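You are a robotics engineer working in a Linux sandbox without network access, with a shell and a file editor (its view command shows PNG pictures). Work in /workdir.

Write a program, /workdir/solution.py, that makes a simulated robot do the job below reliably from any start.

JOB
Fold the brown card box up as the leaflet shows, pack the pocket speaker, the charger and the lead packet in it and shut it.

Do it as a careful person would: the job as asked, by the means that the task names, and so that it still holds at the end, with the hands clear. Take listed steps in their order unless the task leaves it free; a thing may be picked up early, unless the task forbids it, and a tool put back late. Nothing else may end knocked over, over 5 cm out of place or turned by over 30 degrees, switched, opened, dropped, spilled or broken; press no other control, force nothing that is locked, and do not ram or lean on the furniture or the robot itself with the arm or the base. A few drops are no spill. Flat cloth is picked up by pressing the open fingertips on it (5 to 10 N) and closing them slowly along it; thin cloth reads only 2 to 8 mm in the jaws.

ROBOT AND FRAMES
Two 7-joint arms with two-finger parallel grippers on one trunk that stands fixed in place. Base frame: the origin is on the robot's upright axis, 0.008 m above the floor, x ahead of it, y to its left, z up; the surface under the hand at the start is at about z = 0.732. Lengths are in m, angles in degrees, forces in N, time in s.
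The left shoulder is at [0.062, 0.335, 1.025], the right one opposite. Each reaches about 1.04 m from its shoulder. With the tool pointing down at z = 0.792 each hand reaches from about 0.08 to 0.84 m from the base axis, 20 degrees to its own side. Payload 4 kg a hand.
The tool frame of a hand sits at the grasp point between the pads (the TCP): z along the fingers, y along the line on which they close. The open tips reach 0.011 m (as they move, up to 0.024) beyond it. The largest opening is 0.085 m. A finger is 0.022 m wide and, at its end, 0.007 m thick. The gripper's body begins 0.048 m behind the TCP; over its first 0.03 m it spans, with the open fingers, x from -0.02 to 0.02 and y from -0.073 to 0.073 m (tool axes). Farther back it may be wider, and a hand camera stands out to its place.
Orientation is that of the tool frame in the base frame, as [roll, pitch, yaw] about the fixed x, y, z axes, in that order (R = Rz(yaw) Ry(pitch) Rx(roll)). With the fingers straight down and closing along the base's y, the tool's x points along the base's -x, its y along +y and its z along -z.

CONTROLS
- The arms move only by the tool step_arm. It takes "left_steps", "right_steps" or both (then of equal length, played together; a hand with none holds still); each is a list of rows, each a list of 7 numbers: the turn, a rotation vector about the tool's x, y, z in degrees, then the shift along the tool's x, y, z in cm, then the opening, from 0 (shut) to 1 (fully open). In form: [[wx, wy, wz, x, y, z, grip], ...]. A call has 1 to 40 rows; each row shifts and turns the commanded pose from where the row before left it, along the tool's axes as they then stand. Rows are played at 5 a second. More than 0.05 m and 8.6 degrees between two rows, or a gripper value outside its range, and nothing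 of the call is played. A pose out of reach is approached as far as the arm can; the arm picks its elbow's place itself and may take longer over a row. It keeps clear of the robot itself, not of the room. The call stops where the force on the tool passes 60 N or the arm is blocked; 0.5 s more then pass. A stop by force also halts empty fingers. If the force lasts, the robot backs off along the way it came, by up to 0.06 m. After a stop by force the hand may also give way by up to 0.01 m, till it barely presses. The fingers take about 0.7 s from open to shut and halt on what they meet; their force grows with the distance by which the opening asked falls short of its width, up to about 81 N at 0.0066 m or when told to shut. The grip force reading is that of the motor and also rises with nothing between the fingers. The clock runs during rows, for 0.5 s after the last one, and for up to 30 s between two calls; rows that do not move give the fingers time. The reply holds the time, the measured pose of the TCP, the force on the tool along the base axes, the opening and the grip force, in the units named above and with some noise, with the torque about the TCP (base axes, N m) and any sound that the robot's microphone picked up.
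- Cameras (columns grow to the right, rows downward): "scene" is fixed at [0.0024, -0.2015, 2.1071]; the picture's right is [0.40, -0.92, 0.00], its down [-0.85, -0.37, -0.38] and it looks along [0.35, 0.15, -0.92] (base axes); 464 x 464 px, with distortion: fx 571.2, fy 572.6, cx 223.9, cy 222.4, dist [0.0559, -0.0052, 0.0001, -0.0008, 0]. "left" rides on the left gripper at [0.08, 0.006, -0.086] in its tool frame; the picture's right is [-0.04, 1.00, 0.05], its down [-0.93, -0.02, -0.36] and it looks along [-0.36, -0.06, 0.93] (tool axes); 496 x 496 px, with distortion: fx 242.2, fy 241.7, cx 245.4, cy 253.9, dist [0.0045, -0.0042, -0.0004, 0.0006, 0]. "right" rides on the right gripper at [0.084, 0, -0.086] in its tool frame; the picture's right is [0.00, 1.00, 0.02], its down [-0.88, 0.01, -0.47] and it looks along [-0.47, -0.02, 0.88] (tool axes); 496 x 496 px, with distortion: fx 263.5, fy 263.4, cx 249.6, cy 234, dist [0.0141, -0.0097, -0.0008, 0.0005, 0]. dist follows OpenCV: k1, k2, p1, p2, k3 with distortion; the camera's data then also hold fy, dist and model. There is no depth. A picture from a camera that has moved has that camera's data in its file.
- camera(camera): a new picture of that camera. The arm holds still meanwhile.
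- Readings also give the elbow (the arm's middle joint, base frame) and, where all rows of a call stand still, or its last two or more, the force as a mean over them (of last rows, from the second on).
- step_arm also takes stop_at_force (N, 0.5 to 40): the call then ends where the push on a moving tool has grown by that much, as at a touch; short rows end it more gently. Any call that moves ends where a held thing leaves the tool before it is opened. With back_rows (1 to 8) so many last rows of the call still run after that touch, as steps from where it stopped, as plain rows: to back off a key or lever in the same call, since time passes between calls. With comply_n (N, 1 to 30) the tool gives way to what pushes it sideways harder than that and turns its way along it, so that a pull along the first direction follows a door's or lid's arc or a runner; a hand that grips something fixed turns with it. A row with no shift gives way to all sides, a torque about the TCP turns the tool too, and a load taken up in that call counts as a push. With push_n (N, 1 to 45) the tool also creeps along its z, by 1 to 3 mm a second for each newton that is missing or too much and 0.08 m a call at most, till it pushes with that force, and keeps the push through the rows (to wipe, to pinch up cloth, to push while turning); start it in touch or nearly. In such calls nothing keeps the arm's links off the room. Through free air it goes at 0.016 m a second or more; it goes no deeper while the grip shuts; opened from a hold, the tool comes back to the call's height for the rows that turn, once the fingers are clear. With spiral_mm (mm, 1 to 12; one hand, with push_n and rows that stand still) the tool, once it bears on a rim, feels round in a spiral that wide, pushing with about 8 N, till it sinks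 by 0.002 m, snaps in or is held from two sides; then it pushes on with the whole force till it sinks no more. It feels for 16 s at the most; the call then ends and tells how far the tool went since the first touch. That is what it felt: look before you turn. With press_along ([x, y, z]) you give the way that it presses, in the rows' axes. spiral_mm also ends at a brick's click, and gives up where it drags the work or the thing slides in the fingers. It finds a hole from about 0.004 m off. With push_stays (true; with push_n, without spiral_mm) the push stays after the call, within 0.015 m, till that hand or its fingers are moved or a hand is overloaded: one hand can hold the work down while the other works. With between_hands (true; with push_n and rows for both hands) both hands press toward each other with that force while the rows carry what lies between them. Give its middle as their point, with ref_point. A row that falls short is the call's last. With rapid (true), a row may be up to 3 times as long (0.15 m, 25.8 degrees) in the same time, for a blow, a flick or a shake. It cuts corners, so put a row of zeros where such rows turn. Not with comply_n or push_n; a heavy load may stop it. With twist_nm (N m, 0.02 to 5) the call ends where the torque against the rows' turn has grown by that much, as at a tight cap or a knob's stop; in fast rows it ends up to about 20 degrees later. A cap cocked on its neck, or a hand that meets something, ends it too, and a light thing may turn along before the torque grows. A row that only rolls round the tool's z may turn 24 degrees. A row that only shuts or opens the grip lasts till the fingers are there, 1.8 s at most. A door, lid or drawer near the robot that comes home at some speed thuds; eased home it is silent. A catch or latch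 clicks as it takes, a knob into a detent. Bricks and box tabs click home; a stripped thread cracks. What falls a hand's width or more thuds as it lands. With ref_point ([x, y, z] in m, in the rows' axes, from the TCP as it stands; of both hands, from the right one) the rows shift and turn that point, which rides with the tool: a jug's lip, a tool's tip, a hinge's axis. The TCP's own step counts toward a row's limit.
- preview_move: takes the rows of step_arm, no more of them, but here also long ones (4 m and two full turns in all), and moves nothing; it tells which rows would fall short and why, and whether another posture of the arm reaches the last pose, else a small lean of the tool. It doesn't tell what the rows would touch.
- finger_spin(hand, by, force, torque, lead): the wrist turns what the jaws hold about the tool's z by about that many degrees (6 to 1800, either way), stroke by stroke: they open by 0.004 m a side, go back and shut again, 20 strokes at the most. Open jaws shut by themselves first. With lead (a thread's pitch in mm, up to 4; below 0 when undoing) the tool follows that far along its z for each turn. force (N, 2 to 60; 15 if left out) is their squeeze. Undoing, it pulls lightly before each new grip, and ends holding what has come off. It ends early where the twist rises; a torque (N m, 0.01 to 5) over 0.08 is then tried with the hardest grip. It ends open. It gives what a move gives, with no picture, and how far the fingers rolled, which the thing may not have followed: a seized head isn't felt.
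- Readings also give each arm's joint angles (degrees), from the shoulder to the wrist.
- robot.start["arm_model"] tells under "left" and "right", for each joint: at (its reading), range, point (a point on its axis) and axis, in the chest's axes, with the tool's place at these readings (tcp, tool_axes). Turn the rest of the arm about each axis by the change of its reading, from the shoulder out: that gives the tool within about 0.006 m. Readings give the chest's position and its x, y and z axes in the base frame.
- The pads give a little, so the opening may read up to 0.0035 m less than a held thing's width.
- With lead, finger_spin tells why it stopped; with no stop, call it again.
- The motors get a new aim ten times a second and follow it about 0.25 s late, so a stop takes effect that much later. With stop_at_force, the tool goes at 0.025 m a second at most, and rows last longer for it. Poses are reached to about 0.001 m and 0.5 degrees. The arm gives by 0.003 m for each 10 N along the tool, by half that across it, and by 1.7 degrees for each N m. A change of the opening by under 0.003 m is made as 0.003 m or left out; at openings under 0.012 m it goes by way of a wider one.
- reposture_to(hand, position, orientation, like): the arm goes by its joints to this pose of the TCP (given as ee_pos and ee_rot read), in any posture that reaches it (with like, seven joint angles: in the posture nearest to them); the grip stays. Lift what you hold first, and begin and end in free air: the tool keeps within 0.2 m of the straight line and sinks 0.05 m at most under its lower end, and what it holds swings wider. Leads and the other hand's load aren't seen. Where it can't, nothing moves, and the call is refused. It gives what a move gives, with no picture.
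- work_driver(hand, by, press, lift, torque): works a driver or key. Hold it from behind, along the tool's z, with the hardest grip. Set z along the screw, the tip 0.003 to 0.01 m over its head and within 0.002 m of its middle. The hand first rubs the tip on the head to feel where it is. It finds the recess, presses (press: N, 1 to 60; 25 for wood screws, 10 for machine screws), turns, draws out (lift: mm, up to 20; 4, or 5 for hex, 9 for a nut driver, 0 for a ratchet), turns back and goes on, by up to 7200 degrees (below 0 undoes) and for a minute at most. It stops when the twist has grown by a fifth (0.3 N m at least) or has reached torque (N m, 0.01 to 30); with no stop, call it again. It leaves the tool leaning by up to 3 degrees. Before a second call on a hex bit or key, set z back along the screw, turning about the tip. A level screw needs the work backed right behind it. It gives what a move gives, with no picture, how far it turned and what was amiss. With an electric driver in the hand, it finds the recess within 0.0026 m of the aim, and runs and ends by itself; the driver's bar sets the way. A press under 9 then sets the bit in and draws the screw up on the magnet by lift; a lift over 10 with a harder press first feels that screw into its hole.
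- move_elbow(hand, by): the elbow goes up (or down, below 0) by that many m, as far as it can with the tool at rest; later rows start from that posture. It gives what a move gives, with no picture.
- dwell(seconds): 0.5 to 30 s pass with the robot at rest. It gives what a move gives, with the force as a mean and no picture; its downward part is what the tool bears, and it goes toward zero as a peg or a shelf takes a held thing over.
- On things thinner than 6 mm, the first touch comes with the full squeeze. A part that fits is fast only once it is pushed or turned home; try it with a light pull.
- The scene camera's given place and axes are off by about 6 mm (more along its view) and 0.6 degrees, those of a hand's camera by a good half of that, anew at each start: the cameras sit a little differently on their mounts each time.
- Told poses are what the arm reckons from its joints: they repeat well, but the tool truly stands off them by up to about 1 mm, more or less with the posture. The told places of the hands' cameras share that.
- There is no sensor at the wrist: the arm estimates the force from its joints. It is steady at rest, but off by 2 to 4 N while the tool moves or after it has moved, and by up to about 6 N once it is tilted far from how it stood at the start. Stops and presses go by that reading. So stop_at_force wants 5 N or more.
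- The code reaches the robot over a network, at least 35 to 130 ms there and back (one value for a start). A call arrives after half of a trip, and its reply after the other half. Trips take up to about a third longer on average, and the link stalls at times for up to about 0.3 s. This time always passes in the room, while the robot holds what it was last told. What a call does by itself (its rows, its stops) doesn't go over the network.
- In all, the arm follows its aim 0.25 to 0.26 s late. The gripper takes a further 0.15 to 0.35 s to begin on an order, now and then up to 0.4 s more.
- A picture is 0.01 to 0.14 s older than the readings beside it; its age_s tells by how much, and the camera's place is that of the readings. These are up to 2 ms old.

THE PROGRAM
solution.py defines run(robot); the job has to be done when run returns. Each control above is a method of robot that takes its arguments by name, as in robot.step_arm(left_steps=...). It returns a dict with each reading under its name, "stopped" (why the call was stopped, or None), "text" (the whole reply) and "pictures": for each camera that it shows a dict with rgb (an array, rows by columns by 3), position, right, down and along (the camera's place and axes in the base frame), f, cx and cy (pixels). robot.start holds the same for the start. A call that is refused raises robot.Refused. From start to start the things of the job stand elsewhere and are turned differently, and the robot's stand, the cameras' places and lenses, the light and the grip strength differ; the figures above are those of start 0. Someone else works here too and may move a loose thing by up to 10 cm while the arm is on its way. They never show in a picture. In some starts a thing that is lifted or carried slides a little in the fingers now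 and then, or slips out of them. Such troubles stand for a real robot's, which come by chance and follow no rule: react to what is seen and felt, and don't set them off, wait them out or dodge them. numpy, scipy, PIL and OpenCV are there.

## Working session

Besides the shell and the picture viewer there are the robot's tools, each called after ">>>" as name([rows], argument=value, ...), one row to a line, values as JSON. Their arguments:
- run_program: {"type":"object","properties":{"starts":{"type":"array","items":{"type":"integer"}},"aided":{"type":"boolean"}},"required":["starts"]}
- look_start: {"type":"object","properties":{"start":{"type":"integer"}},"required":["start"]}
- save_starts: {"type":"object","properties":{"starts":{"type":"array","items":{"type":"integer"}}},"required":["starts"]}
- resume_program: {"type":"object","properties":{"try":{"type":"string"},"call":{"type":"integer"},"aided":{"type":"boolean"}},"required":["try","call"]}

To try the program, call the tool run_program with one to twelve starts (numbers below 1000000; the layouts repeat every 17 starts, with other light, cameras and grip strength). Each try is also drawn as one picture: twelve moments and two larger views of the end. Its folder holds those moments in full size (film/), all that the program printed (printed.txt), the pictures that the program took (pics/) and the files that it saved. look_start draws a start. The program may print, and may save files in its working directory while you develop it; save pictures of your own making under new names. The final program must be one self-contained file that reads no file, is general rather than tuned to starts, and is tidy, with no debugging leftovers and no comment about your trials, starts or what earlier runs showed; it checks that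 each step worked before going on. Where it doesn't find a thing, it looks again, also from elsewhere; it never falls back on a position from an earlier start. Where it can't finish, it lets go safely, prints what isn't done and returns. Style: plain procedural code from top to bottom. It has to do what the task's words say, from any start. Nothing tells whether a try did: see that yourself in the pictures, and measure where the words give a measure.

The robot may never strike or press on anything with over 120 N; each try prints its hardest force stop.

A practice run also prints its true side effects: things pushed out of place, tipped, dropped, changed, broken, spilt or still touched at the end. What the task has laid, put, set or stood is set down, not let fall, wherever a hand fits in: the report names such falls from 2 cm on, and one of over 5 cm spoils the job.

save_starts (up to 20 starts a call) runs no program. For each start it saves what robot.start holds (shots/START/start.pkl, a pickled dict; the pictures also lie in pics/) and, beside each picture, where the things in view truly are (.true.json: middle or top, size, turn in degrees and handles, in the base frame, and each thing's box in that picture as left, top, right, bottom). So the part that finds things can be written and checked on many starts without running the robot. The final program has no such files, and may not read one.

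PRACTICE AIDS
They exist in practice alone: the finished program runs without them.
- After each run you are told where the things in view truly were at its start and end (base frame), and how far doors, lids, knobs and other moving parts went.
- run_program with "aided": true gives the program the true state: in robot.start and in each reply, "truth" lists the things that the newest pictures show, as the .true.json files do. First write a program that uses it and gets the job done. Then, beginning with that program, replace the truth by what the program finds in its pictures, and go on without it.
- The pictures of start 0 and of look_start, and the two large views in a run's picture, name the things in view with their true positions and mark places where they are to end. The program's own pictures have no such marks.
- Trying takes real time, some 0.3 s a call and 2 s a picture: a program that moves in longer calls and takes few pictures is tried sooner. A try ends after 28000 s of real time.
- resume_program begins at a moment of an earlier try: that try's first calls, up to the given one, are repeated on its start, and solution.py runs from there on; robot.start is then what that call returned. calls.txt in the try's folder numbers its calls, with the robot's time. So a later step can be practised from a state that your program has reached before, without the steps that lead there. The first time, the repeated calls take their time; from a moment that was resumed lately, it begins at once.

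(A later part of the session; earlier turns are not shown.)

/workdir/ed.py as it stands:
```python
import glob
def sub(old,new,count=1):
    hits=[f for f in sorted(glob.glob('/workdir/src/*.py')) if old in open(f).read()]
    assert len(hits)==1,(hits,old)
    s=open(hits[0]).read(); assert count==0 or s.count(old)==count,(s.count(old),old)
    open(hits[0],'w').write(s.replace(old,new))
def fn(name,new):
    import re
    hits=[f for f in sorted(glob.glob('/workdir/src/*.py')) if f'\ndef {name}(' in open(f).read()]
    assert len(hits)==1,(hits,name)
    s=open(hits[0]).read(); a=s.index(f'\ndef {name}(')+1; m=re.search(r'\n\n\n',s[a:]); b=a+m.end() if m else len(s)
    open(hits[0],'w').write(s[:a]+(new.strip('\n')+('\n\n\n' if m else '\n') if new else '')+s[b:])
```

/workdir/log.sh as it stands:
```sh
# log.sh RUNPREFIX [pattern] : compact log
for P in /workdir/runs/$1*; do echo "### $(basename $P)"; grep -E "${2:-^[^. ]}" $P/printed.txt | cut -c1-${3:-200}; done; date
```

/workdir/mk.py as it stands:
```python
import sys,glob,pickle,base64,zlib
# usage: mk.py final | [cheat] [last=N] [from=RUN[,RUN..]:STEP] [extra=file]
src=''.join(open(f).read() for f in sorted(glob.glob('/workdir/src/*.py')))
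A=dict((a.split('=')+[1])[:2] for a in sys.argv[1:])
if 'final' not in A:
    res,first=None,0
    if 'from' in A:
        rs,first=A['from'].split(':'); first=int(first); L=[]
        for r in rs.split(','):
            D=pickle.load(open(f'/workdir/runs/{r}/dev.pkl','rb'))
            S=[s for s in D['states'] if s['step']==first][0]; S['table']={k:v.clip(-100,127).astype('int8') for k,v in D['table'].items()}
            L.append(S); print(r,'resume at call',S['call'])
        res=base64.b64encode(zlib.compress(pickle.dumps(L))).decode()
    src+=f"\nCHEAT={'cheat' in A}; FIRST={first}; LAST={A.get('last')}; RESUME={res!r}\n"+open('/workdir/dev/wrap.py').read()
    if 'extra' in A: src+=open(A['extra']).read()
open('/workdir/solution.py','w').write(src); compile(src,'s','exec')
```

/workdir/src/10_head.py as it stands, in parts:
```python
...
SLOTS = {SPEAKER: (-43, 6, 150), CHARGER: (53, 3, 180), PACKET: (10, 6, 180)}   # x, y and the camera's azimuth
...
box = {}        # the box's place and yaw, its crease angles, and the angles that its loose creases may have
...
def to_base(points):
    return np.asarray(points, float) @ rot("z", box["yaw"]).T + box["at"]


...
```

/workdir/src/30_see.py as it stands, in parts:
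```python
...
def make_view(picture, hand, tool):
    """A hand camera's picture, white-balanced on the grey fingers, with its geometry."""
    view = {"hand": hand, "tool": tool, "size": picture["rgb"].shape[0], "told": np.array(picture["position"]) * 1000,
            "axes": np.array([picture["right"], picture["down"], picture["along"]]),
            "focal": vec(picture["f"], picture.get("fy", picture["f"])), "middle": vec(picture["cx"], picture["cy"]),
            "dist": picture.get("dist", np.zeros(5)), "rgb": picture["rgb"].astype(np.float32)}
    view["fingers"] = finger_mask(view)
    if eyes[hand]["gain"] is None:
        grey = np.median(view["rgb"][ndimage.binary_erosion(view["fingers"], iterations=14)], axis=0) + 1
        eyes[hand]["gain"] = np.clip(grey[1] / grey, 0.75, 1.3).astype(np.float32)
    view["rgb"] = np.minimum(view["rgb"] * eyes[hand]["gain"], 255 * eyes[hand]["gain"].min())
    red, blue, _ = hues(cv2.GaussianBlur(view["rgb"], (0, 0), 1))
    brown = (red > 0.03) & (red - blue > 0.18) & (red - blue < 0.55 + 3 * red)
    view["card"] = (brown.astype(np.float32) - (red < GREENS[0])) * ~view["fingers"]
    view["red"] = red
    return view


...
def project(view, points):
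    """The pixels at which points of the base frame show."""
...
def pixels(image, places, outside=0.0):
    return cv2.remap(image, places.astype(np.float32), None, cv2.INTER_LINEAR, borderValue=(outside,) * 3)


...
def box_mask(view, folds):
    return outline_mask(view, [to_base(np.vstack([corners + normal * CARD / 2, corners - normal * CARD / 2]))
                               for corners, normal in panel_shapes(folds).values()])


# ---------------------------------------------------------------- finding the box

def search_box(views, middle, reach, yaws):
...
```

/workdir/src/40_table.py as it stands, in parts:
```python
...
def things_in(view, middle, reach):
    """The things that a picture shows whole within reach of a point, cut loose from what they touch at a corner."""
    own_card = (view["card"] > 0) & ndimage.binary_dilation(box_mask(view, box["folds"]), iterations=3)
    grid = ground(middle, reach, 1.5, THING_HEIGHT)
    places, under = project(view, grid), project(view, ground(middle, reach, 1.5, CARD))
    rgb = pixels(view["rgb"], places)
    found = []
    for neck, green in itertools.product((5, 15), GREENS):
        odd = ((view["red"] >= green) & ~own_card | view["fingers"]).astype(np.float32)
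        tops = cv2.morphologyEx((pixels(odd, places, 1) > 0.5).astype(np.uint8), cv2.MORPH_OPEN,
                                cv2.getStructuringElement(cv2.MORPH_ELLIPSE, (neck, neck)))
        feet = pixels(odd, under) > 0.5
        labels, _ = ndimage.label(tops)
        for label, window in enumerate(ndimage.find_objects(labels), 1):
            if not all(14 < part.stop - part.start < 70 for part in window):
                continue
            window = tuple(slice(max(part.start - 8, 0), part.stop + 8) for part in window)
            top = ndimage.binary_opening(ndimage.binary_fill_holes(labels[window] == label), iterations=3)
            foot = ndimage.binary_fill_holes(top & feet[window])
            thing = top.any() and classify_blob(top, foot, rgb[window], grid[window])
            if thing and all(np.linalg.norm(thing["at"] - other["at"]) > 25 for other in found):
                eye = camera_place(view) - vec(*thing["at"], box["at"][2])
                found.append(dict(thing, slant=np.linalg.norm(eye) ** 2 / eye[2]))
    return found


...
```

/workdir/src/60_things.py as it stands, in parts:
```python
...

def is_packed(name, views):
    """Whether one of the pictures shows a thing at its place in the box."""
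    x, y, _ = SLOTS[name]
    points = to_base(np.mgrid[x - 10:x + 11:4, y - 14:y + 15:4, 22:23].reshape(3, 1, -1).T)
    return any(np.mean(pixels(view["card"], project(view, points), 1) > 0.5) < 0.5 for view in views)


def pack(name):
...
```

```bash
cd /workdir && cat > tmp/e.py <<'E'
from ed import *
sub('''    view["red"] = red
''','''    view["red"], view["blue"] = red, blue
''')
sub('''# ---------------------------------------------------------------- finding the box
''','''def off_card(view, hue):
    """By how much each pixel is redder or bluer than the box's card in that picture."""
    card = view[hue][(view["card"] > 0) & box_mask(view, box["folds"])]
    return view[hue] - (np.median(card) if card.size else 0)


# ---------------------------------------------------------------- finding the box
''')
sub('''    own_card = (view["card"] > 0) & ndimage.binary_dilation(box_mask(view, box["folds"]), iterations=3)
''','''    own_card = (view["card"] > 0) & ndimage.binary_dilation(box_mask(view, box["folds"]), iterations=3)
    own_card &= off_card(view, "blue") > -0.3
''')
fn('is_packed','''def is_packed(name, views):
    """Whether one of the pictures shows another colour than the card's at a thing's place in the box."""
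    x, y, _ = SLOTS[name]
    points = to_base(np.mgrid[x - 10:x + 11:4, y - 14:y + 15:4, 22:23].reshape(3, 1, -1).T)
    return any(np.median(pixels(np.hypot(off_card(view, "red"), off_card(view, "blue")), project(view, points))) > 0.14
               for view in views)
''')
E
python3 tmp/reg.py 081 083 > tmp/before.txt; PYTHONPATH=. python3 tmp/e.py && python3 tmp/reg.py 081 083 > tmp/after.txt; cat tmp/before.txt tmp/after.txt; python3 mk.py
```

```text
[(('cha', True), 548), (('lea', True), 347), (('poc', False), 2), (('poc', True), 603)]
083152 22 poc 349.0 -150.0 38 38; 083164 248 poc 301.0 58.0 36 36
miss 0 []
pos [2.01 3.89 4.51] len [-3.   -2.14 -0.24  4.73  5.5 ]
[(('cha', True), 551), (('lea', True), 347), (('poc', False), 2), (('poc', True), 603)]
083152 22 poc 349.0 -150.0 38 38; 083164 248 poc 301.0 58.0 36 36
miss 0 []
pos [2.01 3.89 4.51] len [-3.   -2.14 -0.24  4.73  5.5 ]
```

>>> run_program(starts=[179,177,180,196], aided=true)

```text
start 179: the program ran to its end; ended at 842 s after 471 calls; force stops 0; side effects: none; picture: runs/087_start179/film.png
truly, at the start (base frame, m): brown card box middle [0.514, 0.035, 0.751], turned 69.0 degrees; pocket speaker middle [0.702, 0.226, 0.76], turned 81.0 degrees; brown card box inside top [0.513, 0.035, 0.753], turned 69.0 degrees; charger middle [0.362, -0.129, 0.759], turned 53.0 degrees; lead packet middle [0.47, 0.225, 0.759], turned -51.0 degrees; brown card box left front ear middle [0.551, -0.097, 0.751], turned to -0.0 degrees (shut 90.0, open 0.0); brown card box left side middle [0.475, -0.067, 0.751], turned to 0.0 degrees (shut 90.0, open 0.0); brown card box front wall middle [0.588, 0.006, 0.751], turned to -0.0 degrees (shut 90.0, open 0.0); brown card box wall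 top middle [0.612, -0.004, 0.751], turned to -0.0 degrees (shut 90.0, open 0.0); brown card box inner wall middle [0.636, -0.013, 0.751], turned to 0.0 degrees (shut 90.0, open 0.0); brown card box left back ear middle [0.401, -0.038, 0.751], turned to 0.0 degrees (shut 90.0, open 0.0); brown card box back wall middle [0.441, 0.064, 0.751], turned to -0.0 degrees (shut 90.0, open 0.0); brown card box right lid wing middle [0.405, 0.183, 0.751], turned to 0.0 degrees (shut 90.0, open 0.0); brown card box right back ear middle [0.481, 0.165, 0.751], turned to 0.0 degrees (shut 90.0, open 0.0); brown card box left lid wing middle [0.334, 0.0, 0.751], turned to 0.0 degrees (shut 90.0, open 0.0); brown card box right front ear middle [0.63, 0.106, 0.751], turned to -0.0 degrees (shut 90.0, open 0.0)
truly, at the end (base frame, m): brown card box middle [0.456, 0.091, 0.751], turned -85.0 degrees; brown card box right lid wing middle [0.467, 0.012, 0.781], turned to 96.3 degrees (shut 90.0, open 0.0); brown card box left lid wing middle [0.453, 0.174, 0.781], turned to 89.6 degrees (shut 90.0, open 0.0); brown card box right side middle [0.463, 0.005, 0.774], turned to 89.6 degrees (shut 90.0, open 0.0); brown card box left side middle [0.448, 0.178, 0.774], turned to 89.3 degrees (shut 90.0, open 0.0); brown card box lid middle [0.463, 0.092, 0.797], turned to 92.3 degrees (shut 90.0, open 0.0); brown card box back wall middle [0.513, 0.096, 0.774], turned to 87.1 degrees (shut 90.0, open 0.0); brown card box wall top middle [0.402, 0.087, 0.796], turned to 89.2 degrees (shut 90.0, open 0.0); brown card box lid flap middle [0.411, 0.088, 0.779], turned to 87.1 degrees (shut 90.0, open 0.0); brown card box inner wall middle [0.406, 0.087, 0.774], turned to 89.9 degrees (shut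 90.0, open 0.0); brown card box front wall middle [0.399, 0.087, 0.774], turned to 89.3 degrees (shut 90.0, open 0.0); leaflet middle [0.708, -0.375, 0.883], turned -95.0 degrees
truly, parts that move: brown card box left front ear turns from 90 (shut) to 0 (open) degrees: -0 at the start, -4.6 to 155 on the way, 89.6 at the end; brown card box left side turns from 90 (shut) to 0 (open) degrees: 0 at the start, 0 to 136.6 on the way, 89.3 at the end; brown card box front wall turns from 90 (shut) to 0 (open) degrees: -0 at the start, -0 to 90.7 on the way, 89.3 at the end; brown card box wall top turns from 90 (shut) to 0 (open) degrees: -0 at the start, -0 to 93.8 on the way, 89.2 at the end; brown card box inner wall turns from 90 (shut) to 0 (open) degrees: 0 at the start, -5.3 to 120.6 on the way, 89.9 at the end; brown card box left back ear turns from 90 (shut) to 0 (open) degrees: 0 at the start, -4.5 to 154.1 on the way, 89.3 at the end; brown card box back wall turns from 90 (shut) to 0 (open) degrees: -0 at the start, -0.4 to 90 on the way, 87.1 at the end; brown card box right lid wing turns from 90 (shut) to 0 (open) degrees: 0 at the start, 0 to 164.8 on the way, 96.3 at the end

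start 177: the program ran to its end; ended at 791 s after 402 calls; force stops 0; side effects: none; picture: runs/087_start177/film.png
truly, at the start (base frame, m): brown card box middle [0.416, 0.137, 0.734], turned 104.0 degrees; pocket speaker middle [0.462, -0.221, 0.743], turned 131.0 degrees; brown card box inside top [0.414, 0.136, 0.735], turned 104.0 degrees; charger middle [0.247, 0.335, 0.742], turned -124.0 degrees; lead packet middle [0.462, 0.435, 0.741], turned 6.0 degrees; leaflet middle [0.658, -0.208, 0.865], turned -88.0 degrees; wash basket middle [0.667, -0.64, 0.772], turned -85.0 degrees; brown card box right front ear middle [0.469, 0.262, 0.734], turned to -0.0 degrees (shut 90.0, open 0.0); brown card box right side middle [0.389, 0.243, 0.734], turned to 0.0 degrees (shut 90.0, open 0.0); brown card box left side middle [0.442, 0.031, 0.734], turned to -0.0 degrees (shut 90.0, open 0.0); brown card box left back ear middle [0.365, 0.012, 0.734], turned to 0.0 degrees (shut 90.0, open 0.0)
truly, at the end (base frame, m): brown card box middle [0.415, 0.237, 0.734], turned -103.0 degrees; brown card box left lid wing middle [0.438, 0.316, 0.765], turned to 90.4 degrees (shut 90.0, open 0.0); brown card box left side middle [0.435, 0.322, 0.756], turned to 89.5 degrees (shut 90.0, open 0.0); brown card box right lid wing middle [0.4, 0.159, 0.765], turned to 97.1 degrees (shut 90.0, open 0.0); brown card box right back ear middle [0.453, 0.166, 0.756], turned to 89.3 degrees (shut 90.0, open 0.0); brown card box lid middle [0.422, 0.236, 0.781], turned to 90.8 degrees (shut 90.0, open 0.0); brown card box right side middle [0.395, 0.153, 0.756], turned to 89.6 degrees (shut 90.0, open 0.0); brown card box wall top middle [0.363, 0.25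, 0.779], turned to 93.0 degrees (shut 90.0, open 0.0); brown card box back wall middle [0.471, 0.224, 0.756], turned to 87.0 degrees (shut 90.0, open 0.0); brown card box lid flap middle [0.371, 0.248, 0.764], turned to 88.4 degrees (shut 90.0, open 0.0); brown card box inner wall middle [0.366, 0.249, 0.756], turned to 86.1 degrees (shut 90.0, open 0.0); brown card box front wall middle [0.36, 0.251, 0.756], turned to 89.4 degrees (shut 90.0, open 0.0); leaflet middle [0.658, -0.208, 0.865], turned -88.0 degrees
truly, parts that move: brown card box right front ear turns from 90 (shut) to 0 (open) degrees: -0 at the start, -0 to 151.2 on the way, 89.6 at the end; brown card box right side turns from 90 (shut) to 0 (open) degrees: 0 at the start, 0 to 133.6 on the way, 89.6 at the end; brown card box left side turns from 90 (shut) to 0 (open) degrees: -0 at the start, -0 to 136.6 on the way, 89.5 at the end; brown card box left back ear turns from 90 (shut) to 0 (open) degrees: 0 at the start, -4.4 to 154.7 on the way, 89.5 at the end; brown card box right back ear turns from 90 (shut) to 0 (open) degrees: 0 at the start, 0 to 151 on the way, 89.3 at the end; brown card box right lid wing turns from 90 (shut) to 0 (open) degrees: 0 at the start, 0 to 165.9 on the way, 97.1 at the end; brown card box front wall turns from 90 (shut) to 0 (open) degrees: -0 at the start, -0 to 90.6 on the way, 89.4 at the end; brown card box wall top turns from 90 (shut) to 0 (open) degrees: -0 at the start, -0 to 97.5 on the way, 93 at the end

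start 180: the program ran to its end; ended at 836 s after 441 calls; force stops 0; side effects: none; picture: runs/087_start180/film.png
truly, at the start (base frame, m): brown card box middle [0.487, 0.029, 0.744], turned 1.0 degrees; pocket speaker middle [0.512, 0.335, 0.752], turned -23.0 degrees; brown card box inside top [0.487, 0.031, 0.745], turned 1.0 degrees; charger middle [0.645, 0.251, 0.752], turned -104.0 degrees; lead packet middle [0.448, -0.256, 0.751], turned 144.0 degrees; brown card box inner wall middle [0.489, -0.102, 0.744], turned to 0.0 degrees (shut 90.0, open 0.0); brown card box wall top middle [0.489, -0.076, 0.744], turned to -0.0 degrees (shut 90.0, open 0.0); brown card box front wall middle [0.488, -0.05, 0.744], turned to -0.0 degrees (shut 90.0, open 0.0); brown card box lid flap middle [0.483, 0.252, 0.744], turned to 0.0 degrees (shut 90.0, open 0.0); brown card box right front ear middle [0.597, -0.051, 0.744], turned to -0.0 degrees (shut 90.0, open 0.0); leaflet middle [0.662, -0.358, 0.875], turned -96.0 degrees; brown card box right lid wing middle [0.583, 0.186, 0.744], turned to 0.0 degrees (shut 90.0, open 0.0); brown card box left front ear middle [0.379, -0.055, 0.744], turned to -0.0 degrees (shut 90.0, open 0.0); brown card box lid middle [0.485, 0.182, 0.744], turned to -0.0 degrees (shut 90.0, open 0.0); brown card box right side middle [0.596, 0.031, 0.744], turned to 0.0 degrees (shut 90.0, open 0.0); brown card box left side middle [0.378, 0.027, 0.744], turned to 0.0 degrees (shut 90.0, open 0.0)
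truly, at the end (base frame, m): brown card box middle [0.477, 0.127, 0.744], turned -86.0 degrees; pocket speaker middle [0.467, 0.169, 0.755], turned -41.0 degrees; brown card box inside top [0.478, 0.128, 0.745], turned -86.0 degrees; charger middle [0.476, 0.072, 0.755], turned -84.0 degrees; lead packet middle [0.484, 0.118, 0.754], turned 94.0 degrees; brown card box lid flap middle [0.516, 0.13, 0.881], turned to 74.6 degrees (shut 90.0, open 0.0); brown card box lid middle [0.547, 0.132, 0.831], turned to 49.1 degrees (shut 90.0, open 0.0); brown card box left lid wing middle [0.532, 0.227, 0.831], turned to 29.7 degrees (shut 90.0, open 0.0); brown card box right lid wing middle [0.535, 0.048, 0.829], turned to 86.8 degrees (shut 90.0, open 0.0); brown card box left back ear middle [0.525, 0.204, 0.775], turned to 90.6 degrees (shut 90.0, open 0.0); brown card box back wall middle [0.546, 0.132, 0.762], turned to 54.8 degrees (shut 90.0, open 0.0); brown card box left front ear middle [0.411, 0.195, 0.776], turned to 74.0 degrees (shut 90.0, open 0.0); brown card box right back ear middle [0.535, 0.065, 0.77], turned to 86.6 degrees (shut 90.0, open 0.0); brown card box left side middle [0.471, 0.224, 0.764], turned to 64.3 degrees (shut 90.0, open 0.0); brown card box inner wall middle [0.381, 0.122, 0.785], turned to 76.8 degrees (shut 90.0, open 0.0); brown card box right side middle [0.482, 0.037, 0.766], turned to 79.8 degrees (shut 90.0, open 0.0)
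truly, parts that move: brown card box inner wall turns from 90 (shut) to 0 (open) degrees: 0 at the start, -3.9 to 146.1 on the way, 76.8 at the end; brown card box wall top turns from 90 (shut) to 0 (open) degrees: -0 at the start, -8.3 to 93.8 on the way, 12.5 at the end; brown card box front wall turns from 90 (shut) to 0 (open) degrees: -0 at the start, -0 to 90.9 on the way, 21.8 at the end; brown card box lid flap turns from 90 (shut) to 0 (open) degrees: 0 at the start, -1.6 to 130.5 on the way, 74.6 at the end; brown card box right front ear turns from 90 (shut) to 0 (open) degrees: -0 at the start, -1.8 to 153 on the way, 71.8 at the end; brown card box right lid wing turns from 90 (shut) to 0 (open) degrees: 0 at the start, 0 to 160.3 on the way, 86.8 at the end; brown card box left front ear turns from 90 (shut) to 0 (open) degrees: -0 at the start, -3.2 to 155.4 on the way, 74 at the end; brown card box lid turns from 90 (shut) to 0 (open) degrees: -0 at the start, -0.2 to 83.5 on the way, 49.1 at the end

start 196: the program ran to its end; ended at 752 s after 394 calls; force stops 0; side effects: none; picture: runs/087_start196/film.png
truly, at the start (base frame, m): brown card box middle [0.514, 0.035, 0.751], turned 69.0 degrees; pocket speaker middle [0.702, 0.226, 0.76], turned 81.0 degrees; brown card box inside top [0.513, 0.035, 0.753], turned 69.0 degrees; charger middle [0.362, -0.129, 0.759], turned 53.0 degrees; lead packet middle [0.47, 0.225, 0.759], turned -51.0 degrees; brown card box left front ear middle [0.551, -0.097, 0.751], turned to -0.0 degrees (shut 90.0, open 0.0); brown card box left side middle [0.475, -0.067, 0.751], turned to 0.0 degrees (shut 90.0, open 0.0); brown card box left back ear middle [0.401, -0.038, 0.751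], turned to 0.0 degrees (shut 90.0, open 0.0); brown card box front wall middle [0.588, 0.006, 0.751], turned to -0.0 degrees (shut 90.0, open 0.0); brown card box wall top middle [0.612, -0.004, 0.751], turned to -0.0 degrees (shut 90.0, open 0.0); leaflet middle [0.708, -0.375, 0.883], turned -95.0 degrees; brown card box inner wall middle [0.636, -0.013, 0.751], turned to 0.0 degrees (shut 90.0, open 0.0); brown card box right back ear middle [0.481, 0.165, 0.751], turned to 0.0 degrees (shut 90.0, open 0.0); brown card box right lid wing middle [0.405, 0.183, 0.751], turned to 0.0 degrees (shut 90.0, open 0.0); brown card box left lid wing middle [0.334, 0.0, 0.751], turned to 0.0 degrees (shut 90.0, open 0.0); brown card box back wall middle [0.441, 0.064, 0.751], turned to -0.0 degrees (shut 90.0, open 0.0)
truly, at the end (base frame, m): brown card box left lid wing middle [0.48, 0.129, 0.779], turned to 92.5 degrees (shut 90.0, open 0.0); brown card box right lid wing middle [0.478, -0.033, 0.779], turned to 92.2 degrees (shut 90.0, open 0.0); brown card box left side middle [0.477, 0.135, 0.774], turned to 89.2 degrees (shut 90.0, open 0.0); brown card box right side middle [0.475, -0.039, 0.774], turned to 89.4 degrees (shut 90.0, open 0.0); brown card box lid middle [0.481, 0.048, 0.795], turned to 91.1 degrees (shut 90.0, open 0.0); brown card box wall top middle [0.423, 0.049, 0.796], turned to 90.0 degrees (shut 90.0, open 0.0); brown card box back wall middle [0.533, 0.048, 0.774], turned to 90.0 degrees (shut 90.0, open 0.0); brown card box lid flap middle [0.43, 0.049, 0.776], turned to 89.1 degrees (shut 90.0, open 0.0); brown card box inner wall middle [0.426, 0.049, 0.774], turned to 89.1 degrees (shut 90.0, open 0.0); brown card box front wall middle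 [0.419, 0.049, 0.774], turned to 89.3 degrees (shut 90.0, open 0.0); leaflet middle [0.708, -0.375, 0.883], turned -95.0 degrees
truly, parts that move: brown card box left front ear turns from 90 (shut) to 0 (open) degrees: -0 at the start, -2 to 154.7 on the way, 89.6 at the end; brown card box left side turns from 90 (shut) to 0 (open) degrees: 0 at the start, 0 to 135.3 on the way, 89.2 at the end; brown card box left back ear turns from 90 (shut) to 0 (open) degrees: 0 at the start, -2 to 152.6 on the way, 89.6 at the end; brown card box front wall turns from 90 (shut) to 0 (open) degrees: -0 at the start, -0 to 90.8 on the way, 89.3 at the end; brown card box wall top turns from 90 (shut) to 0 (open) degrees: -0 at the start, -1.1 to 92.3 on the way, 90 at the end; brown card box inner wall turns from 90 (shut) to 0 (open) degrees: 0 at the start, 0 to 124.8 on the way, 89.1 at the end; brown card box right back ear turns from 90 (shut) to 0 (open) degrees: 0 at the start, -3.9 to 152.9 on the way, 89.6 at the end; brown card box right lid wing turns from 90 (shut) to 0 (open) degrees: 0 at the start, 0 to 156.8 on the way, 92.2 at the end
```

```bash
cd /workdir && cat lg.sh; ./log.sh 087 '^(>>|[a-z]|St|Tr|The)' 150 | grep -v '^>>.*held thing left'; ./lg.sh 087_start180 'step 6' 'step 8' 200 | cut -c1-200
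```

```text
# lg.sh RUN FROMREGEX TOREGEX [width]: compact move log
sed -n "/$2/,/$3/p" /workdir/runs/$1*/printed.txt | sed "/$3/q" | grep -vE "stops so far|THG|look_at_box|raise_hands|BARE" | sed -E 's/ (RFE|RBE|LFE|LBE)(8[5-9]|9[0-5])//g; s/ FW(89|90) WT(7[6-9]|8.|90) IW(9.|89|10[0-3]) / /; s/ (RS|LS)(89|90)( |$)/ /g; s/ (RS|LS)(89|90)( |$)/ /g; s/^\. //; s/ t0$//; s/-0( |\])/0\1/g; s/_[a-z_]*:/:/' | cut -c1-${4:-190}
### 087_start177
>> 211 ['heard: click, click']
The box is folded, packed and shut.
### 087_start179
the arm stopped: stopped in row 4 (left hand): the held thing left the tool; the commanded pose is now the measured one; trying again
>> 257 ['heard: click, click']
the arm stopped: stopped in row 10 (left hand): the held thing left the tool; the commanded pose is now the measured one; trying again
The box is folded, packed and shut.
### 087_start180
>> 194 ['heard: click, click']
the back wall is not folded; trying again
the back wall is not folded; trying again
the left hand has missed the corner; trying again
the left hand has missed the corner; trying again
the left hand has missed the corner; trying again
Stopped, as the left hand has missed the corner. Not done: shutting the box
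### 087_start196
>> 208 ['heard: click, click']
The box is folded, packed and shut.
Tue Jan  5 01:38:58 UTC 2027
== step 6 fold_front_wall () call 161 t=301
LOC 164 [0.91] 482 161 -89 err[1.5 -0.0 0.6 0.2] t0 RS76/73 LS79/74 0.2s
165 307 fold:1308 L[-92 12 20] e[0 0 0] F[2 -1 -1] w36.4/0 R[60 -110 151] e[0 0 -1] F[0 2 -2] w85.0/0 | RS73 LS74 err[1.5 -0.0 0.6 0.2]
168 309 fold:1310 L[-87 13 21] e[0 -1 -1] F[0 -2 2] w2.7/72 | RS73 err[-0.5 -0.0 0.6 0.2]
170 312 raise:1222 R[0 -121 14] e[0 0 -1] F[-1 2 0] w85.0/0 | RS73 err[-0.5 -0.0 0.6 0.2]
171 315 push:1216 R[0 -106 2] e[0 11 1] F[4 -11 2] w85.0/1 | RS73 err[-1.5 2.0 0.6 0.2]
172 319 raise:1226 R[0 -78 41] e[0 7 -4] F[6 -9 7] w85.0/1 | FW1 WT21 IW39 RS73 err[-3.4 9.0 1.6 1.2] t1
174 324 raise:1228 R[0 -124 12] e[0 0 0] F[1 2 -1] w85.0/0 | WT7 IW19 RS73 err[-0.5 -1.0 0.6 0.2]
175 327 push:1216 R[-1 -104 3] e[1 9 0] F[2 -10 4] w85.0/1 | WT7 IW20 RS73 err[-0.5 -1.0 0.6 0.2]
176 330 raise:1230 R[-1 -66 37] e[1 3 -1] F[0 -2 0] w85.0/0 | FW12 WT22 IW51 RS73 err[-0.5 2.0 0.6 0.2]
177 334 raise:1231 R[0 -104 28] e[0 3 -1] F[1 -4 1] w2.7/72 | FW2 WT20 IW68 RS73 err[-0.4 3.0 0.6 0.2]
179 338 raise:1234 R[0 -53 76] e[0 1 -4] F[4 -2 5] w2.7/72 | FW90 WT4 IW-3 RS73 err[-0.4 3.0 0.6 0.2]
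181 345 raise:1237 R[0 -85 111] e[0 0 -1] F[-1 2 -3] w48.0/0 | FW50 WT8 IW16 RS73 err[-0.5 -1.0 0.6 0.2]
182 349 roll:1254 R[73 -120 45] e[0 0 -1] F[0 1 1] w85.0/0 | FW50 WT8 IW16 RS73 err[-0.5 -1.0 0.6 0.2]
183 354 roll:1256 R[44 -14 38] e[0 3 -4] F[2 -4 9] w85.0/4 | FW91 WT37 IW61 RS92 err[-1.4 3.0 0.6 1.2]
184 357 roll:1258 R[32 -63 34] e[4 -2 -4] F[-2 3 3] w85.0/1 | FW89 WT38 IW66 RS82 err[0.5 -0.0 0.6 0.2]
185 361 fold:1270 R[33 -41 39] e[3 -1 -4] F[-4 -1 1] w36.4/1 | FW88 WT37 IW72 RS82 err[0.5 -0.0 0.6 0.2]
186 365 fold:1271 R[36 -45 7] e[0 0 -2] F[1 1 1] w28.1/6 | FW90 WT36 IW116 RS86 err[0.5 -1.0 0.6 0.2]
187 368 fold:1272 R[36 -53 10] e[0 -1 0] F[-1 3 -5] w9.2/71 | FW91 WT56 IW124 RS87 err[0.5 1.0 2.6 0.2] t1
189 371 fold:1319 L[-86 13 75] e[0 -1 0] F[1 0 -1] w30.0/0 | FW91 WT56 IW123 RS88 LS91 err[0.5 1.0 4.6 0.2] t1
190 375 lock:1289 L[-60 -51 60] e[0 -1 0] F[0 -1 -1] w0.0/62 | FW91 WT57 IW122 RS88 LS91 err[0.5 1.0 4.6 0.2] t1
191 377 lock:1291 L[-59 -51 55] e[-1 -1 -13] F[0 -3 30] w0.0/68 R[37 -53 9] e[-1 -1 1] F[1 4 -6] w9.2/71 | FW91 WT57 IW122 RS88 LS91 err[0.5 1.0 2.6 0.2] t1
192 380 lock:1292 R[35 -53 13] e[1 0 -3] F[-1 3 3] w10.8/6 L[-58 -50 53] e[-2 -2 -11] F[1 -2 25] w0.0/67 | FW90 WT70 IW107 RS88 LS88 err[1.5 -0.0 0.6 -0.8]
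193 381 lock:1291 L[-58 -50 53] e[-2 -2 -14] F[1 -3 32] w0.0/67 R[35 -53 13] e[1 0 -4] F[-3 2 3] w9.6/56 | FW90 WT70 IW110 RS88 LS88 err[1.5 1.0 0.6 -0.8]
>> 194 ['heard: click, click']
194 383 lock:1292 R[36 -53 11] e[0 0 -1] F[-1 0 -1] w9.6/7 L[-58 -49 52] e[-1 -3 -13] F[1 -1 29] w0.0/68 | err[1.5 1.0 0.6 -0.8]
195 384 lock:1297 L[-58 -49 52] e[-1 -3 -16] F[1 -1 34] w0.0/68 R[36 -52 12] e[0 -1 -2] F[0 3 -1] w14.0/0 | FW91 WT84 IW96 err[1.5 1.0 0.6 -0.8]
196 385 bear:318 L[-58 -49 51] e[-1 -3 -18] F[1 -2 41] w0.0/68 | FW91 WT89 IW92 err[1.5 1.0 0.6 -0.8]
198 396 fold:1321 L[-89 -50 121] e[0 1 0] F[-1 0 -1] w0.0/62 R[36 -52 112] e[0 0 -2] F[-1 3 -1] w30.0/0 | FW89 WT92 IW87 err[1.5 1.0 0.6 -0.8]
LOC 202 [0.91] 484 160 -90 err[0.9 -0.6 0.6 -0.3] t0 FW89/89 WT80/92 IW100/87 RS92/90 LS92/90 0.2s
== step 7 fold_lid () call 202 t=399
LOC 205 [0.94] 483 160 -90 err[1.0 0.2 0.6 -0.3] t0 WT80/92 IW100/87 0.1s
206 406 raise:1397 R[28 -53 13] e[0 0 1] F[-1 2 -1] w36.4/0 L[-150 132 99] e[0 0 0] F[0 0 0] w40.4/0 | FW89 WT92 IW87 err[1.0 0.2 0.6 -0.3]
209 407 raise:1400 R[28 -53 13] e[0 0 0] F[1 2 -2] w9.6/78 | FW90 WT92 IW89 err[1.0 0.2 0.6 -0.3]
211 410 raise:1402 R[28 -58 42] e[0 0 0] F[1 2 -3] w9.2/78 | FW90 WT92 IW89 err[1.0 -3.8 47.6 -0.3] t20
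212 413 raise:1403 L[-57 131 99] e[-1 0 0] F[-2 -1 -1] w2.7/73 | FW90 WT92 IW89 BW-1 LID1 err[1.0 -3.8 48.6 -0.3] t20
214 417 raise:1407 R[28 -55 14] e[0 2 0] F[0 0 -2] w9.2/78 L[-57 57 90] e[-1 0 -1] F[2 2 2] w2.7/73 | FW90 WT92 IW89 BW87 LID3 err[1.0 -1.8 0.6 0.7]
216 424 raise:1410 R[28 -53 84] e[0 0 0] F[-1 3 -1] w34.0/0 | BW85 LID5 err[1.0 -3.8 0.6 -0.3]
217 427 take:1365 R[-8 55 215] e[0 1 0] F[-1 2 -2] w40.8/0 | BW84 LID6 err[1.0 -4.8 0.6 -0.3]
218 429 take:1366 R[-8 56 128] e[0 0 0] F[0 2 -1] w40.8/0 | BW84 LID6 err[1.0 -4.8 0.6 -0.3]
219 430 take:1367 R[-8 57 128] e[0 0 0] F[-1 1 1] w2.7/72 | BW83 LID6 err[1.0 -4.8 0.6 -0.3]
221 435 raise:1412 L[-149 57 90] e[-1 -1 -1] F[-1 0 0] w30.0/0 | BW83 LID7 err[1.0 -4.8 0.6 -0.3]
222 439 fold:1438 L[-107 84 113] e[0 0 0] F[-3 0 0] w0.0/58 | BW83 LID7 err[1.0 -5.8 0.6 -0.3]
223 443 fold:1440 L[-55 37 108] e[1 1 0] F[-3 -3 0] w0.0/57 | BW81 LID9 LW156 err[3.0 -2.8 1.6 -0.3] t1
225 452 fold:1442 L[-150 21 130] e[0 -1 0] F[0 1 -1] w0.0/57 | BW82 LID7 LW92 err[0.0 -4.8 0.6 -0.3]
228 456 take:1365 L[-52 56 215] e[0 0 0] F[-2 -1 0] w40.0/0 | BW82 LID7 LW92 err[0.0 -4.8 0.6 -0.3]
229 458 take:1366 L[-52 56 128] e[0 0 0] F[-1 0 0] w40.0/0 | BW82 LID7 LW92 err[0.0 -4.8 0.6 -0.3]
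230 459 take:1367 L[-51 57 128] e[-1 0 0] F[1 0 0] w2.7/72 | BW82 LID7 LW92 err[0.0 -4.8 0.6 -0.3] t1
232 464 pass:1452 R[54 57 127] e[0 0 1] F[0 3 0] w2.7/72 | BW82 LID8 LW92 err[0.0 -5.8 0.6 -0.3] t1
234 469 pass:1452 L[10 56 128] e[0 0 0] F[1 0 -2] w2.7/72 | BW82 LID8 LW92 err[0.0 -5.8 0.6 0.7] t1
236 473 pass:1455 R[160 58 149] e[0 -1 1] F[-2 3 -2] w30.0/0 | BW82 LID7 LW92 err[0.0 -5.8 0.6 -0.3] t1
237 477 fold:1438 R[110 84 110] e[0 0 1] F[-1 2 -1] w0.0/63 | BW82 LID7 LW92 err[0.0 -5.8 0.6 -0.3] t1
238 480 fold:1440 R[57 37 107] e[-1 2 1] F[2 2 0] w0.0/62 | BW80 LID9 RW157 LW92 err[-3.0 -3.8 1.6 0.7] t1
240 490 fold:1442 R[150 20 130] e[0 0 0] F[1 2 -1] w0.0/63 | BW82 LID7 RW94 LW92 err[0.0 -4.8 0.6 -0.3] t1
243 494 take:1377 R[45 -59 18] e[0 0 0] F[1 3 0] w40.4/0 | BW82 LID7 RW94 LW92 err[0.0 -4.8 0.6 -0.3] t1
244 494 take:1378 R[45 -56 18] e[0 1 0] F[0 1 1] w9.6/52 | BW82 LID5 RW94 LW92 err[0.0 -2.8 0.6 0.7]
246 496 take:1380 R[45 -54 18] e[0 -1 -5] F[2 -1 5] w9.6/78 | BW82 LID3 RW94 LW92 err[0.0 -0.8 0.6 -0.3]
247 500 fold:1464 L[-25 56 160] e[0 0 -1] F[0 0 -2] w2.7/72 | BW82 LID6 FLA-2 RW94 LW92 err[-0.9 1.2 1.6 -0.3] t1
249 506 fold:1468 L[-25 197 36] e[0 -1 -1] F[-4 1 0] w2.7/72 | BW82 FLA118 RW94 LW92 err[-0.9 1.2 0.6 -0.3]
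251 515 fold:1470 L[-24 113 144] e[-1 0 -1] F[5 2 2] w2.7/72 | FW90 WT74 IW107 BW82 LID6 FLA62 RW94 LW92 err[0.1 3.2 0.6 -0.3]
253 522 fold:1472 L[-25 101 180] e[0 1 0] F[0 -1 0] w30.0/0 | FW90 WT64 IW116 BW28 LID6 FLA68 RW94 LW92 err[-1.9 2.2 0.6 -0.3] t1
254 524 leave:1384 R[45 -55 101] e[0 0 0] F[0 3 1] w36.9/1 | FW58 WT50 IW66 BW29 LID6 FLA68 RS86 RW94 LS86 LW92 err[-0.0 -14.8 27.6 -5.3] t29
255 525 seat:1478 R[28 -52 62] e[2 0 -3] F[0 0 6] w16.8/78 | FW86 WT-8 IW134 BW28 LID6 FLA68 RS92 RFE96 RW94 LS92 LFE97 LW92 err[-13.0 0.3 9.6 -6.3] t9
256 527 seat:1479 R[28 -57 45] e[2 5 -6] F[1 -8 15] w14.0/77 | FW91 IW135 BW28 LID6 FLA68 RS92 RFE96 RW94 LS92 LFE96 LW92 err[-13.0 -0.7 0.6 -6.3]
257 528 bear:318 R[28 -57 45] e[2 5 -14] F[5 -10 28] w14.0/77 | FW91 WT1 IW136 BW28 LID6 FLA68 RS92 RW94 LS92 LW92 err[-13.0 0.3 0.6 -6.3]
259 538 seat:1482 R[31 -52 101] e[-1 0 2] F[2 1 -1] w10.0/77 | FW91 WT1 IW146 BW28 FLA68 RS92 RW94 LS92 LW92 err[-11.9 2.3 52.6 -5.3] t5
LOC 263 [0.56, 0.65, 0.65, 0.65] 478 130 -85 err[1.3 -0.7 0.6 -0.7] t0 WT80/0 IW100/87 BW25/26 FLA70/68 RW93/94 LW93/92 1.8s
== step 8 pack ('pocket speaker',) call 263 t=540
```

```bash
cd /workdir && cat > tmp/wt.py <<'E'
import sys,glob,re
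for pre in sys.argv[1:]:
  for d in sorted(glob.glob(f'runs/{pre}*'),key=lambda d:int(d.split('start')[1])%17):
    t=open(d+'/printed.txt').read()
    if '== step 6' not in t: continue
    t=t.split('== step 6')[1].split('== step 7')[0]; s=''
    for l in t.split('\n'):
        m=re.match(r'\. \d+ \d+ (raise_f|roll|fold_inner|lock|crease)',l)
        if m:
            g=lambda k:(re.search(rf' {k}(-?\d+)',l) or [0,'0'])[1]
            s+=f" {m[1][:2]}{g('WT')}/{g('IW')}"
    n=int(d.split('start')[1]); print(f'{n%17:2d}',n,re.sub(r' (ra|ro|fo|lo)',lambda m:' '+m[1][1] if 0 else ' '+m[1],s)[:215])
E
python3 tmp/wt.py 083 087 081 | sed -E 's/ ra0\/0//' | cut -c1-170
```

```text
 0 153  ra22/34 ra7/16 ra25/51 ra23/62 ra4/-4 ra10/12 ro10/12 ro41/56 ro44/60 fo43/69 fo39/114 fo59/120 lo60/120 lo61/119 lo70/108 lo72/108 lo85/95 lo88/92
 1 137  ra22/36 ra8/18 ra25/48 ra25/64 ra5/-4 ra11/14 ro11/14 ro44/50 ro60/47 fo68/44 fo98/58 fo71/109 lo72/109 lo72/108 lo85/94 lo90/90
 4 157  ra19/35 ra6/17 ra21/56 ra16/74 ra3/-3 ra8/18 ro8/18 ro34/65 ro36/68 fo33/82 fo39/115 fo58/121 lo59/120 lo59/120 lo69/109 lo71/109 lo81/99 lo81/98
 5 141  ra17/38 ra4/18 ra18/59 ra14/76 ra2/-1 ra6/20 ro6/20 ro24/75 ro21/86 fo18/91 fo27/116 fo55/124 lo59/121 lo59/120 lo68/112 lo69/111 lo74/106 lo75/106 lo72/109 lo69/
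 7 160  ra23/29 ra9/13 ra35/41 ra36/55 ra9/-4 ra17/10 ro17/10 ro57/37 ro67/36 fo77/31 fo98/54 fo71/109 lo71/109 lo72/108 lo84/96 lo89/90
 8 161  ra21/37 ra8/17 ra25/42 ra27/47 ra5/-6 ra12/6 ro12/6 ro60/34 ro72/29 fo80/27 fo97/59 fo72/108 lo72/108 lo78/102 lo83/96 lo90/89
 9 162  ra17/39 ra4/19 ra18/58 ra15/76 ra2/-1 ra6/21 ro6/21 ro26/73 ro22/90 fo21/95 fo37/111 fo57/122 lo60/120 lo60/119 lo81/99 lo85/95
10 163  ra24/34 ra9/16 ra29/44 ra30/60 ra7/-5 ra13/10 ro13/10 ro50/44 ro59/43 fo67/43 fo98/57 fo72/108 lo72/108 lo75/106 lo87/92 lo91/88
11 164  ra22/32 ra8/14 ra29/49 ra26/64 ra6/-5 ra12/12 ro12/12 ro47/50 ro52/50 fo58/53 fo97/57 fo72/108 lo72/108 lo73/108 lo89/92 lo92/87
12 148  ra19/35 ra5/16 ra20/57 ra17/72 ra3/-1 ra7/19 ro7/19 ro26/73 ro21/86 fo20/94 fo34/111 fo56/123 lo58/121 lo59/120 lo69/109 lo71/110 lo79/101 lo82/97
14 150  ra15/40 ra3/20 ra16/62 ra11/80 ra1/0 ra5/23 ro5/23 ro20/82 ro15/92 fo13/100 fo38/113 fo56/123 lo59/120 lo60/120 lo72/109 lo74/107 lo79/101 lo80/99
16 152  ra26/33 ra10/15 ra34/40 ra40/47 ra10/-7 ra19/5 ro19/5 ro64/29 ro77/25 fo86/23 fo98/57 fo72/109 lo72/109 lo72/108 lo80/100 lo90/89
 7 177  ra29/23 ra12/9 ra51/25 ra66/24 ra15/-10 ra33/1 ro33/1 ro68/21 ro90/13 fo94/13 fo98/61 fo71/109 lo72/108 lo73/107 lo90/91 lo92/87
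 9 179  ra22/32 ra7/14 ra26/52 ra21/70 ra5/-4 ra10/16 ro10/16 ro39/60 ro39/65 fo38/74 fo39/115 fo59/121 lo60/120 lo60/119 lo80/99 lo89/91
 9 196  ra12/46 ra2/23 ra14/62 ra12/79 ra-1/2 ra3/24 ro3/24 ro22/78 ro18/91 fo17/93 fo32/110 fo51/125 lo58/121 lo59/120 lo70/110 lo72/108 lo79/101 lo80/100 lo78/102 lo87/
10 180  ra21/39 ra7/19 ra22/51 ra20/68 ra4/-3 ra8/16 ro8/16 ro37/61 ro38/66 fo37/72 fo36/116 fo56/124 lo57/122 lo57/122 lo70/107 lo70/110 lo80/100 lo84/96
 0 136  ra23/33 ra8/14 ra29/49 ra27/60 ra6/-5 ra11/10 ro11/10 ro47/48 ro53/49 fo60/51 fo97/57 fo72/108 lo72/108 lo73/108 lo85/94 lo88/91
 2 138  ra22/34 ra8/16 ra26/48 ra26/59 ra5/-5 ra12/12 ro12/12 ro48/47 ro56/47 fo61/46 fo98/54 fo72/108 lo72/108 lo74/106 lo85/94 lo89/90
 3 139  ra16/40 ra3/19 ra18/60 ra16/70 ra1/0 ra6/19 ro6/19 ro20/79 ro16/92 fo15/98 fo30/111 fo57/122 lo60/120 lo61/118 lo70/108 lo76/104 lo89/92 lo91/89
 4 140  ra21/30 ra6/12 ra30/38 ra36/39 ra7/-7 ra16/3 ro16/3 ro67/28 ro82/21 fo90/19 fo97/58 fo73/108 lo73/107 lo80/100 lo82/98 lo92/87
 6 142  ra24/33 ra8/15 ra29/45 ra27/64 ra6/-3 ra12/14 ro12/14 ro49/46 ro67/42 fo76/37 fo98/59 fo71/109 lo72/109 lo74/107 lo88/92 lo91/88
 8 144  ra24/32 ra9/16 ra30/42 ra34/50 ra8/-6 ra15/6 ro15/6 ro60/34 ro74/30 fo80/27 fo98/54 fo71/109 lo71/109 lo71/109 lo85/94 lo90/89
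 9 145  ra0/0 ra0/0
10 146  ra16/48 ra5/25 ra18/55 ra16/70 ra2/0 ra6/20 ro6/20 ro36/64 ro40/69 fo39/74 fo43/107 fo60/120 lo60/119 lo61/119 lo70/108 lo70/108 lo70/108 lo71/110 lo64/113 lo65/1
11 147  ra23/30 ra8/13 ra32/39 ra39/42 ra8/-6 ra18/5 ro18/5 ro65/27 ro79/22 fo88/20 fo98/56 fo72/108 lo72/108 lo72/108 lo89/90 lo91/88
13 149  ra28/28 ra12/13 ra40/34 ra54/35 ra13/-10 ra27/2 ro27/2 ro67/24 ro84/16 fo92/16 fo98/53 fo72/108 lo72/108 lo81/100 lo86/94 lo94/85
15 151  ra20/35 ra6/17 ra22/57 ra17/74 ra4/-3 ra8/18 ro8/18 ro31/67 ro33/72 fo30/82 fo31/122 fo57/122 lo59/121 lo59/120 lo80/99 lo85/94
```

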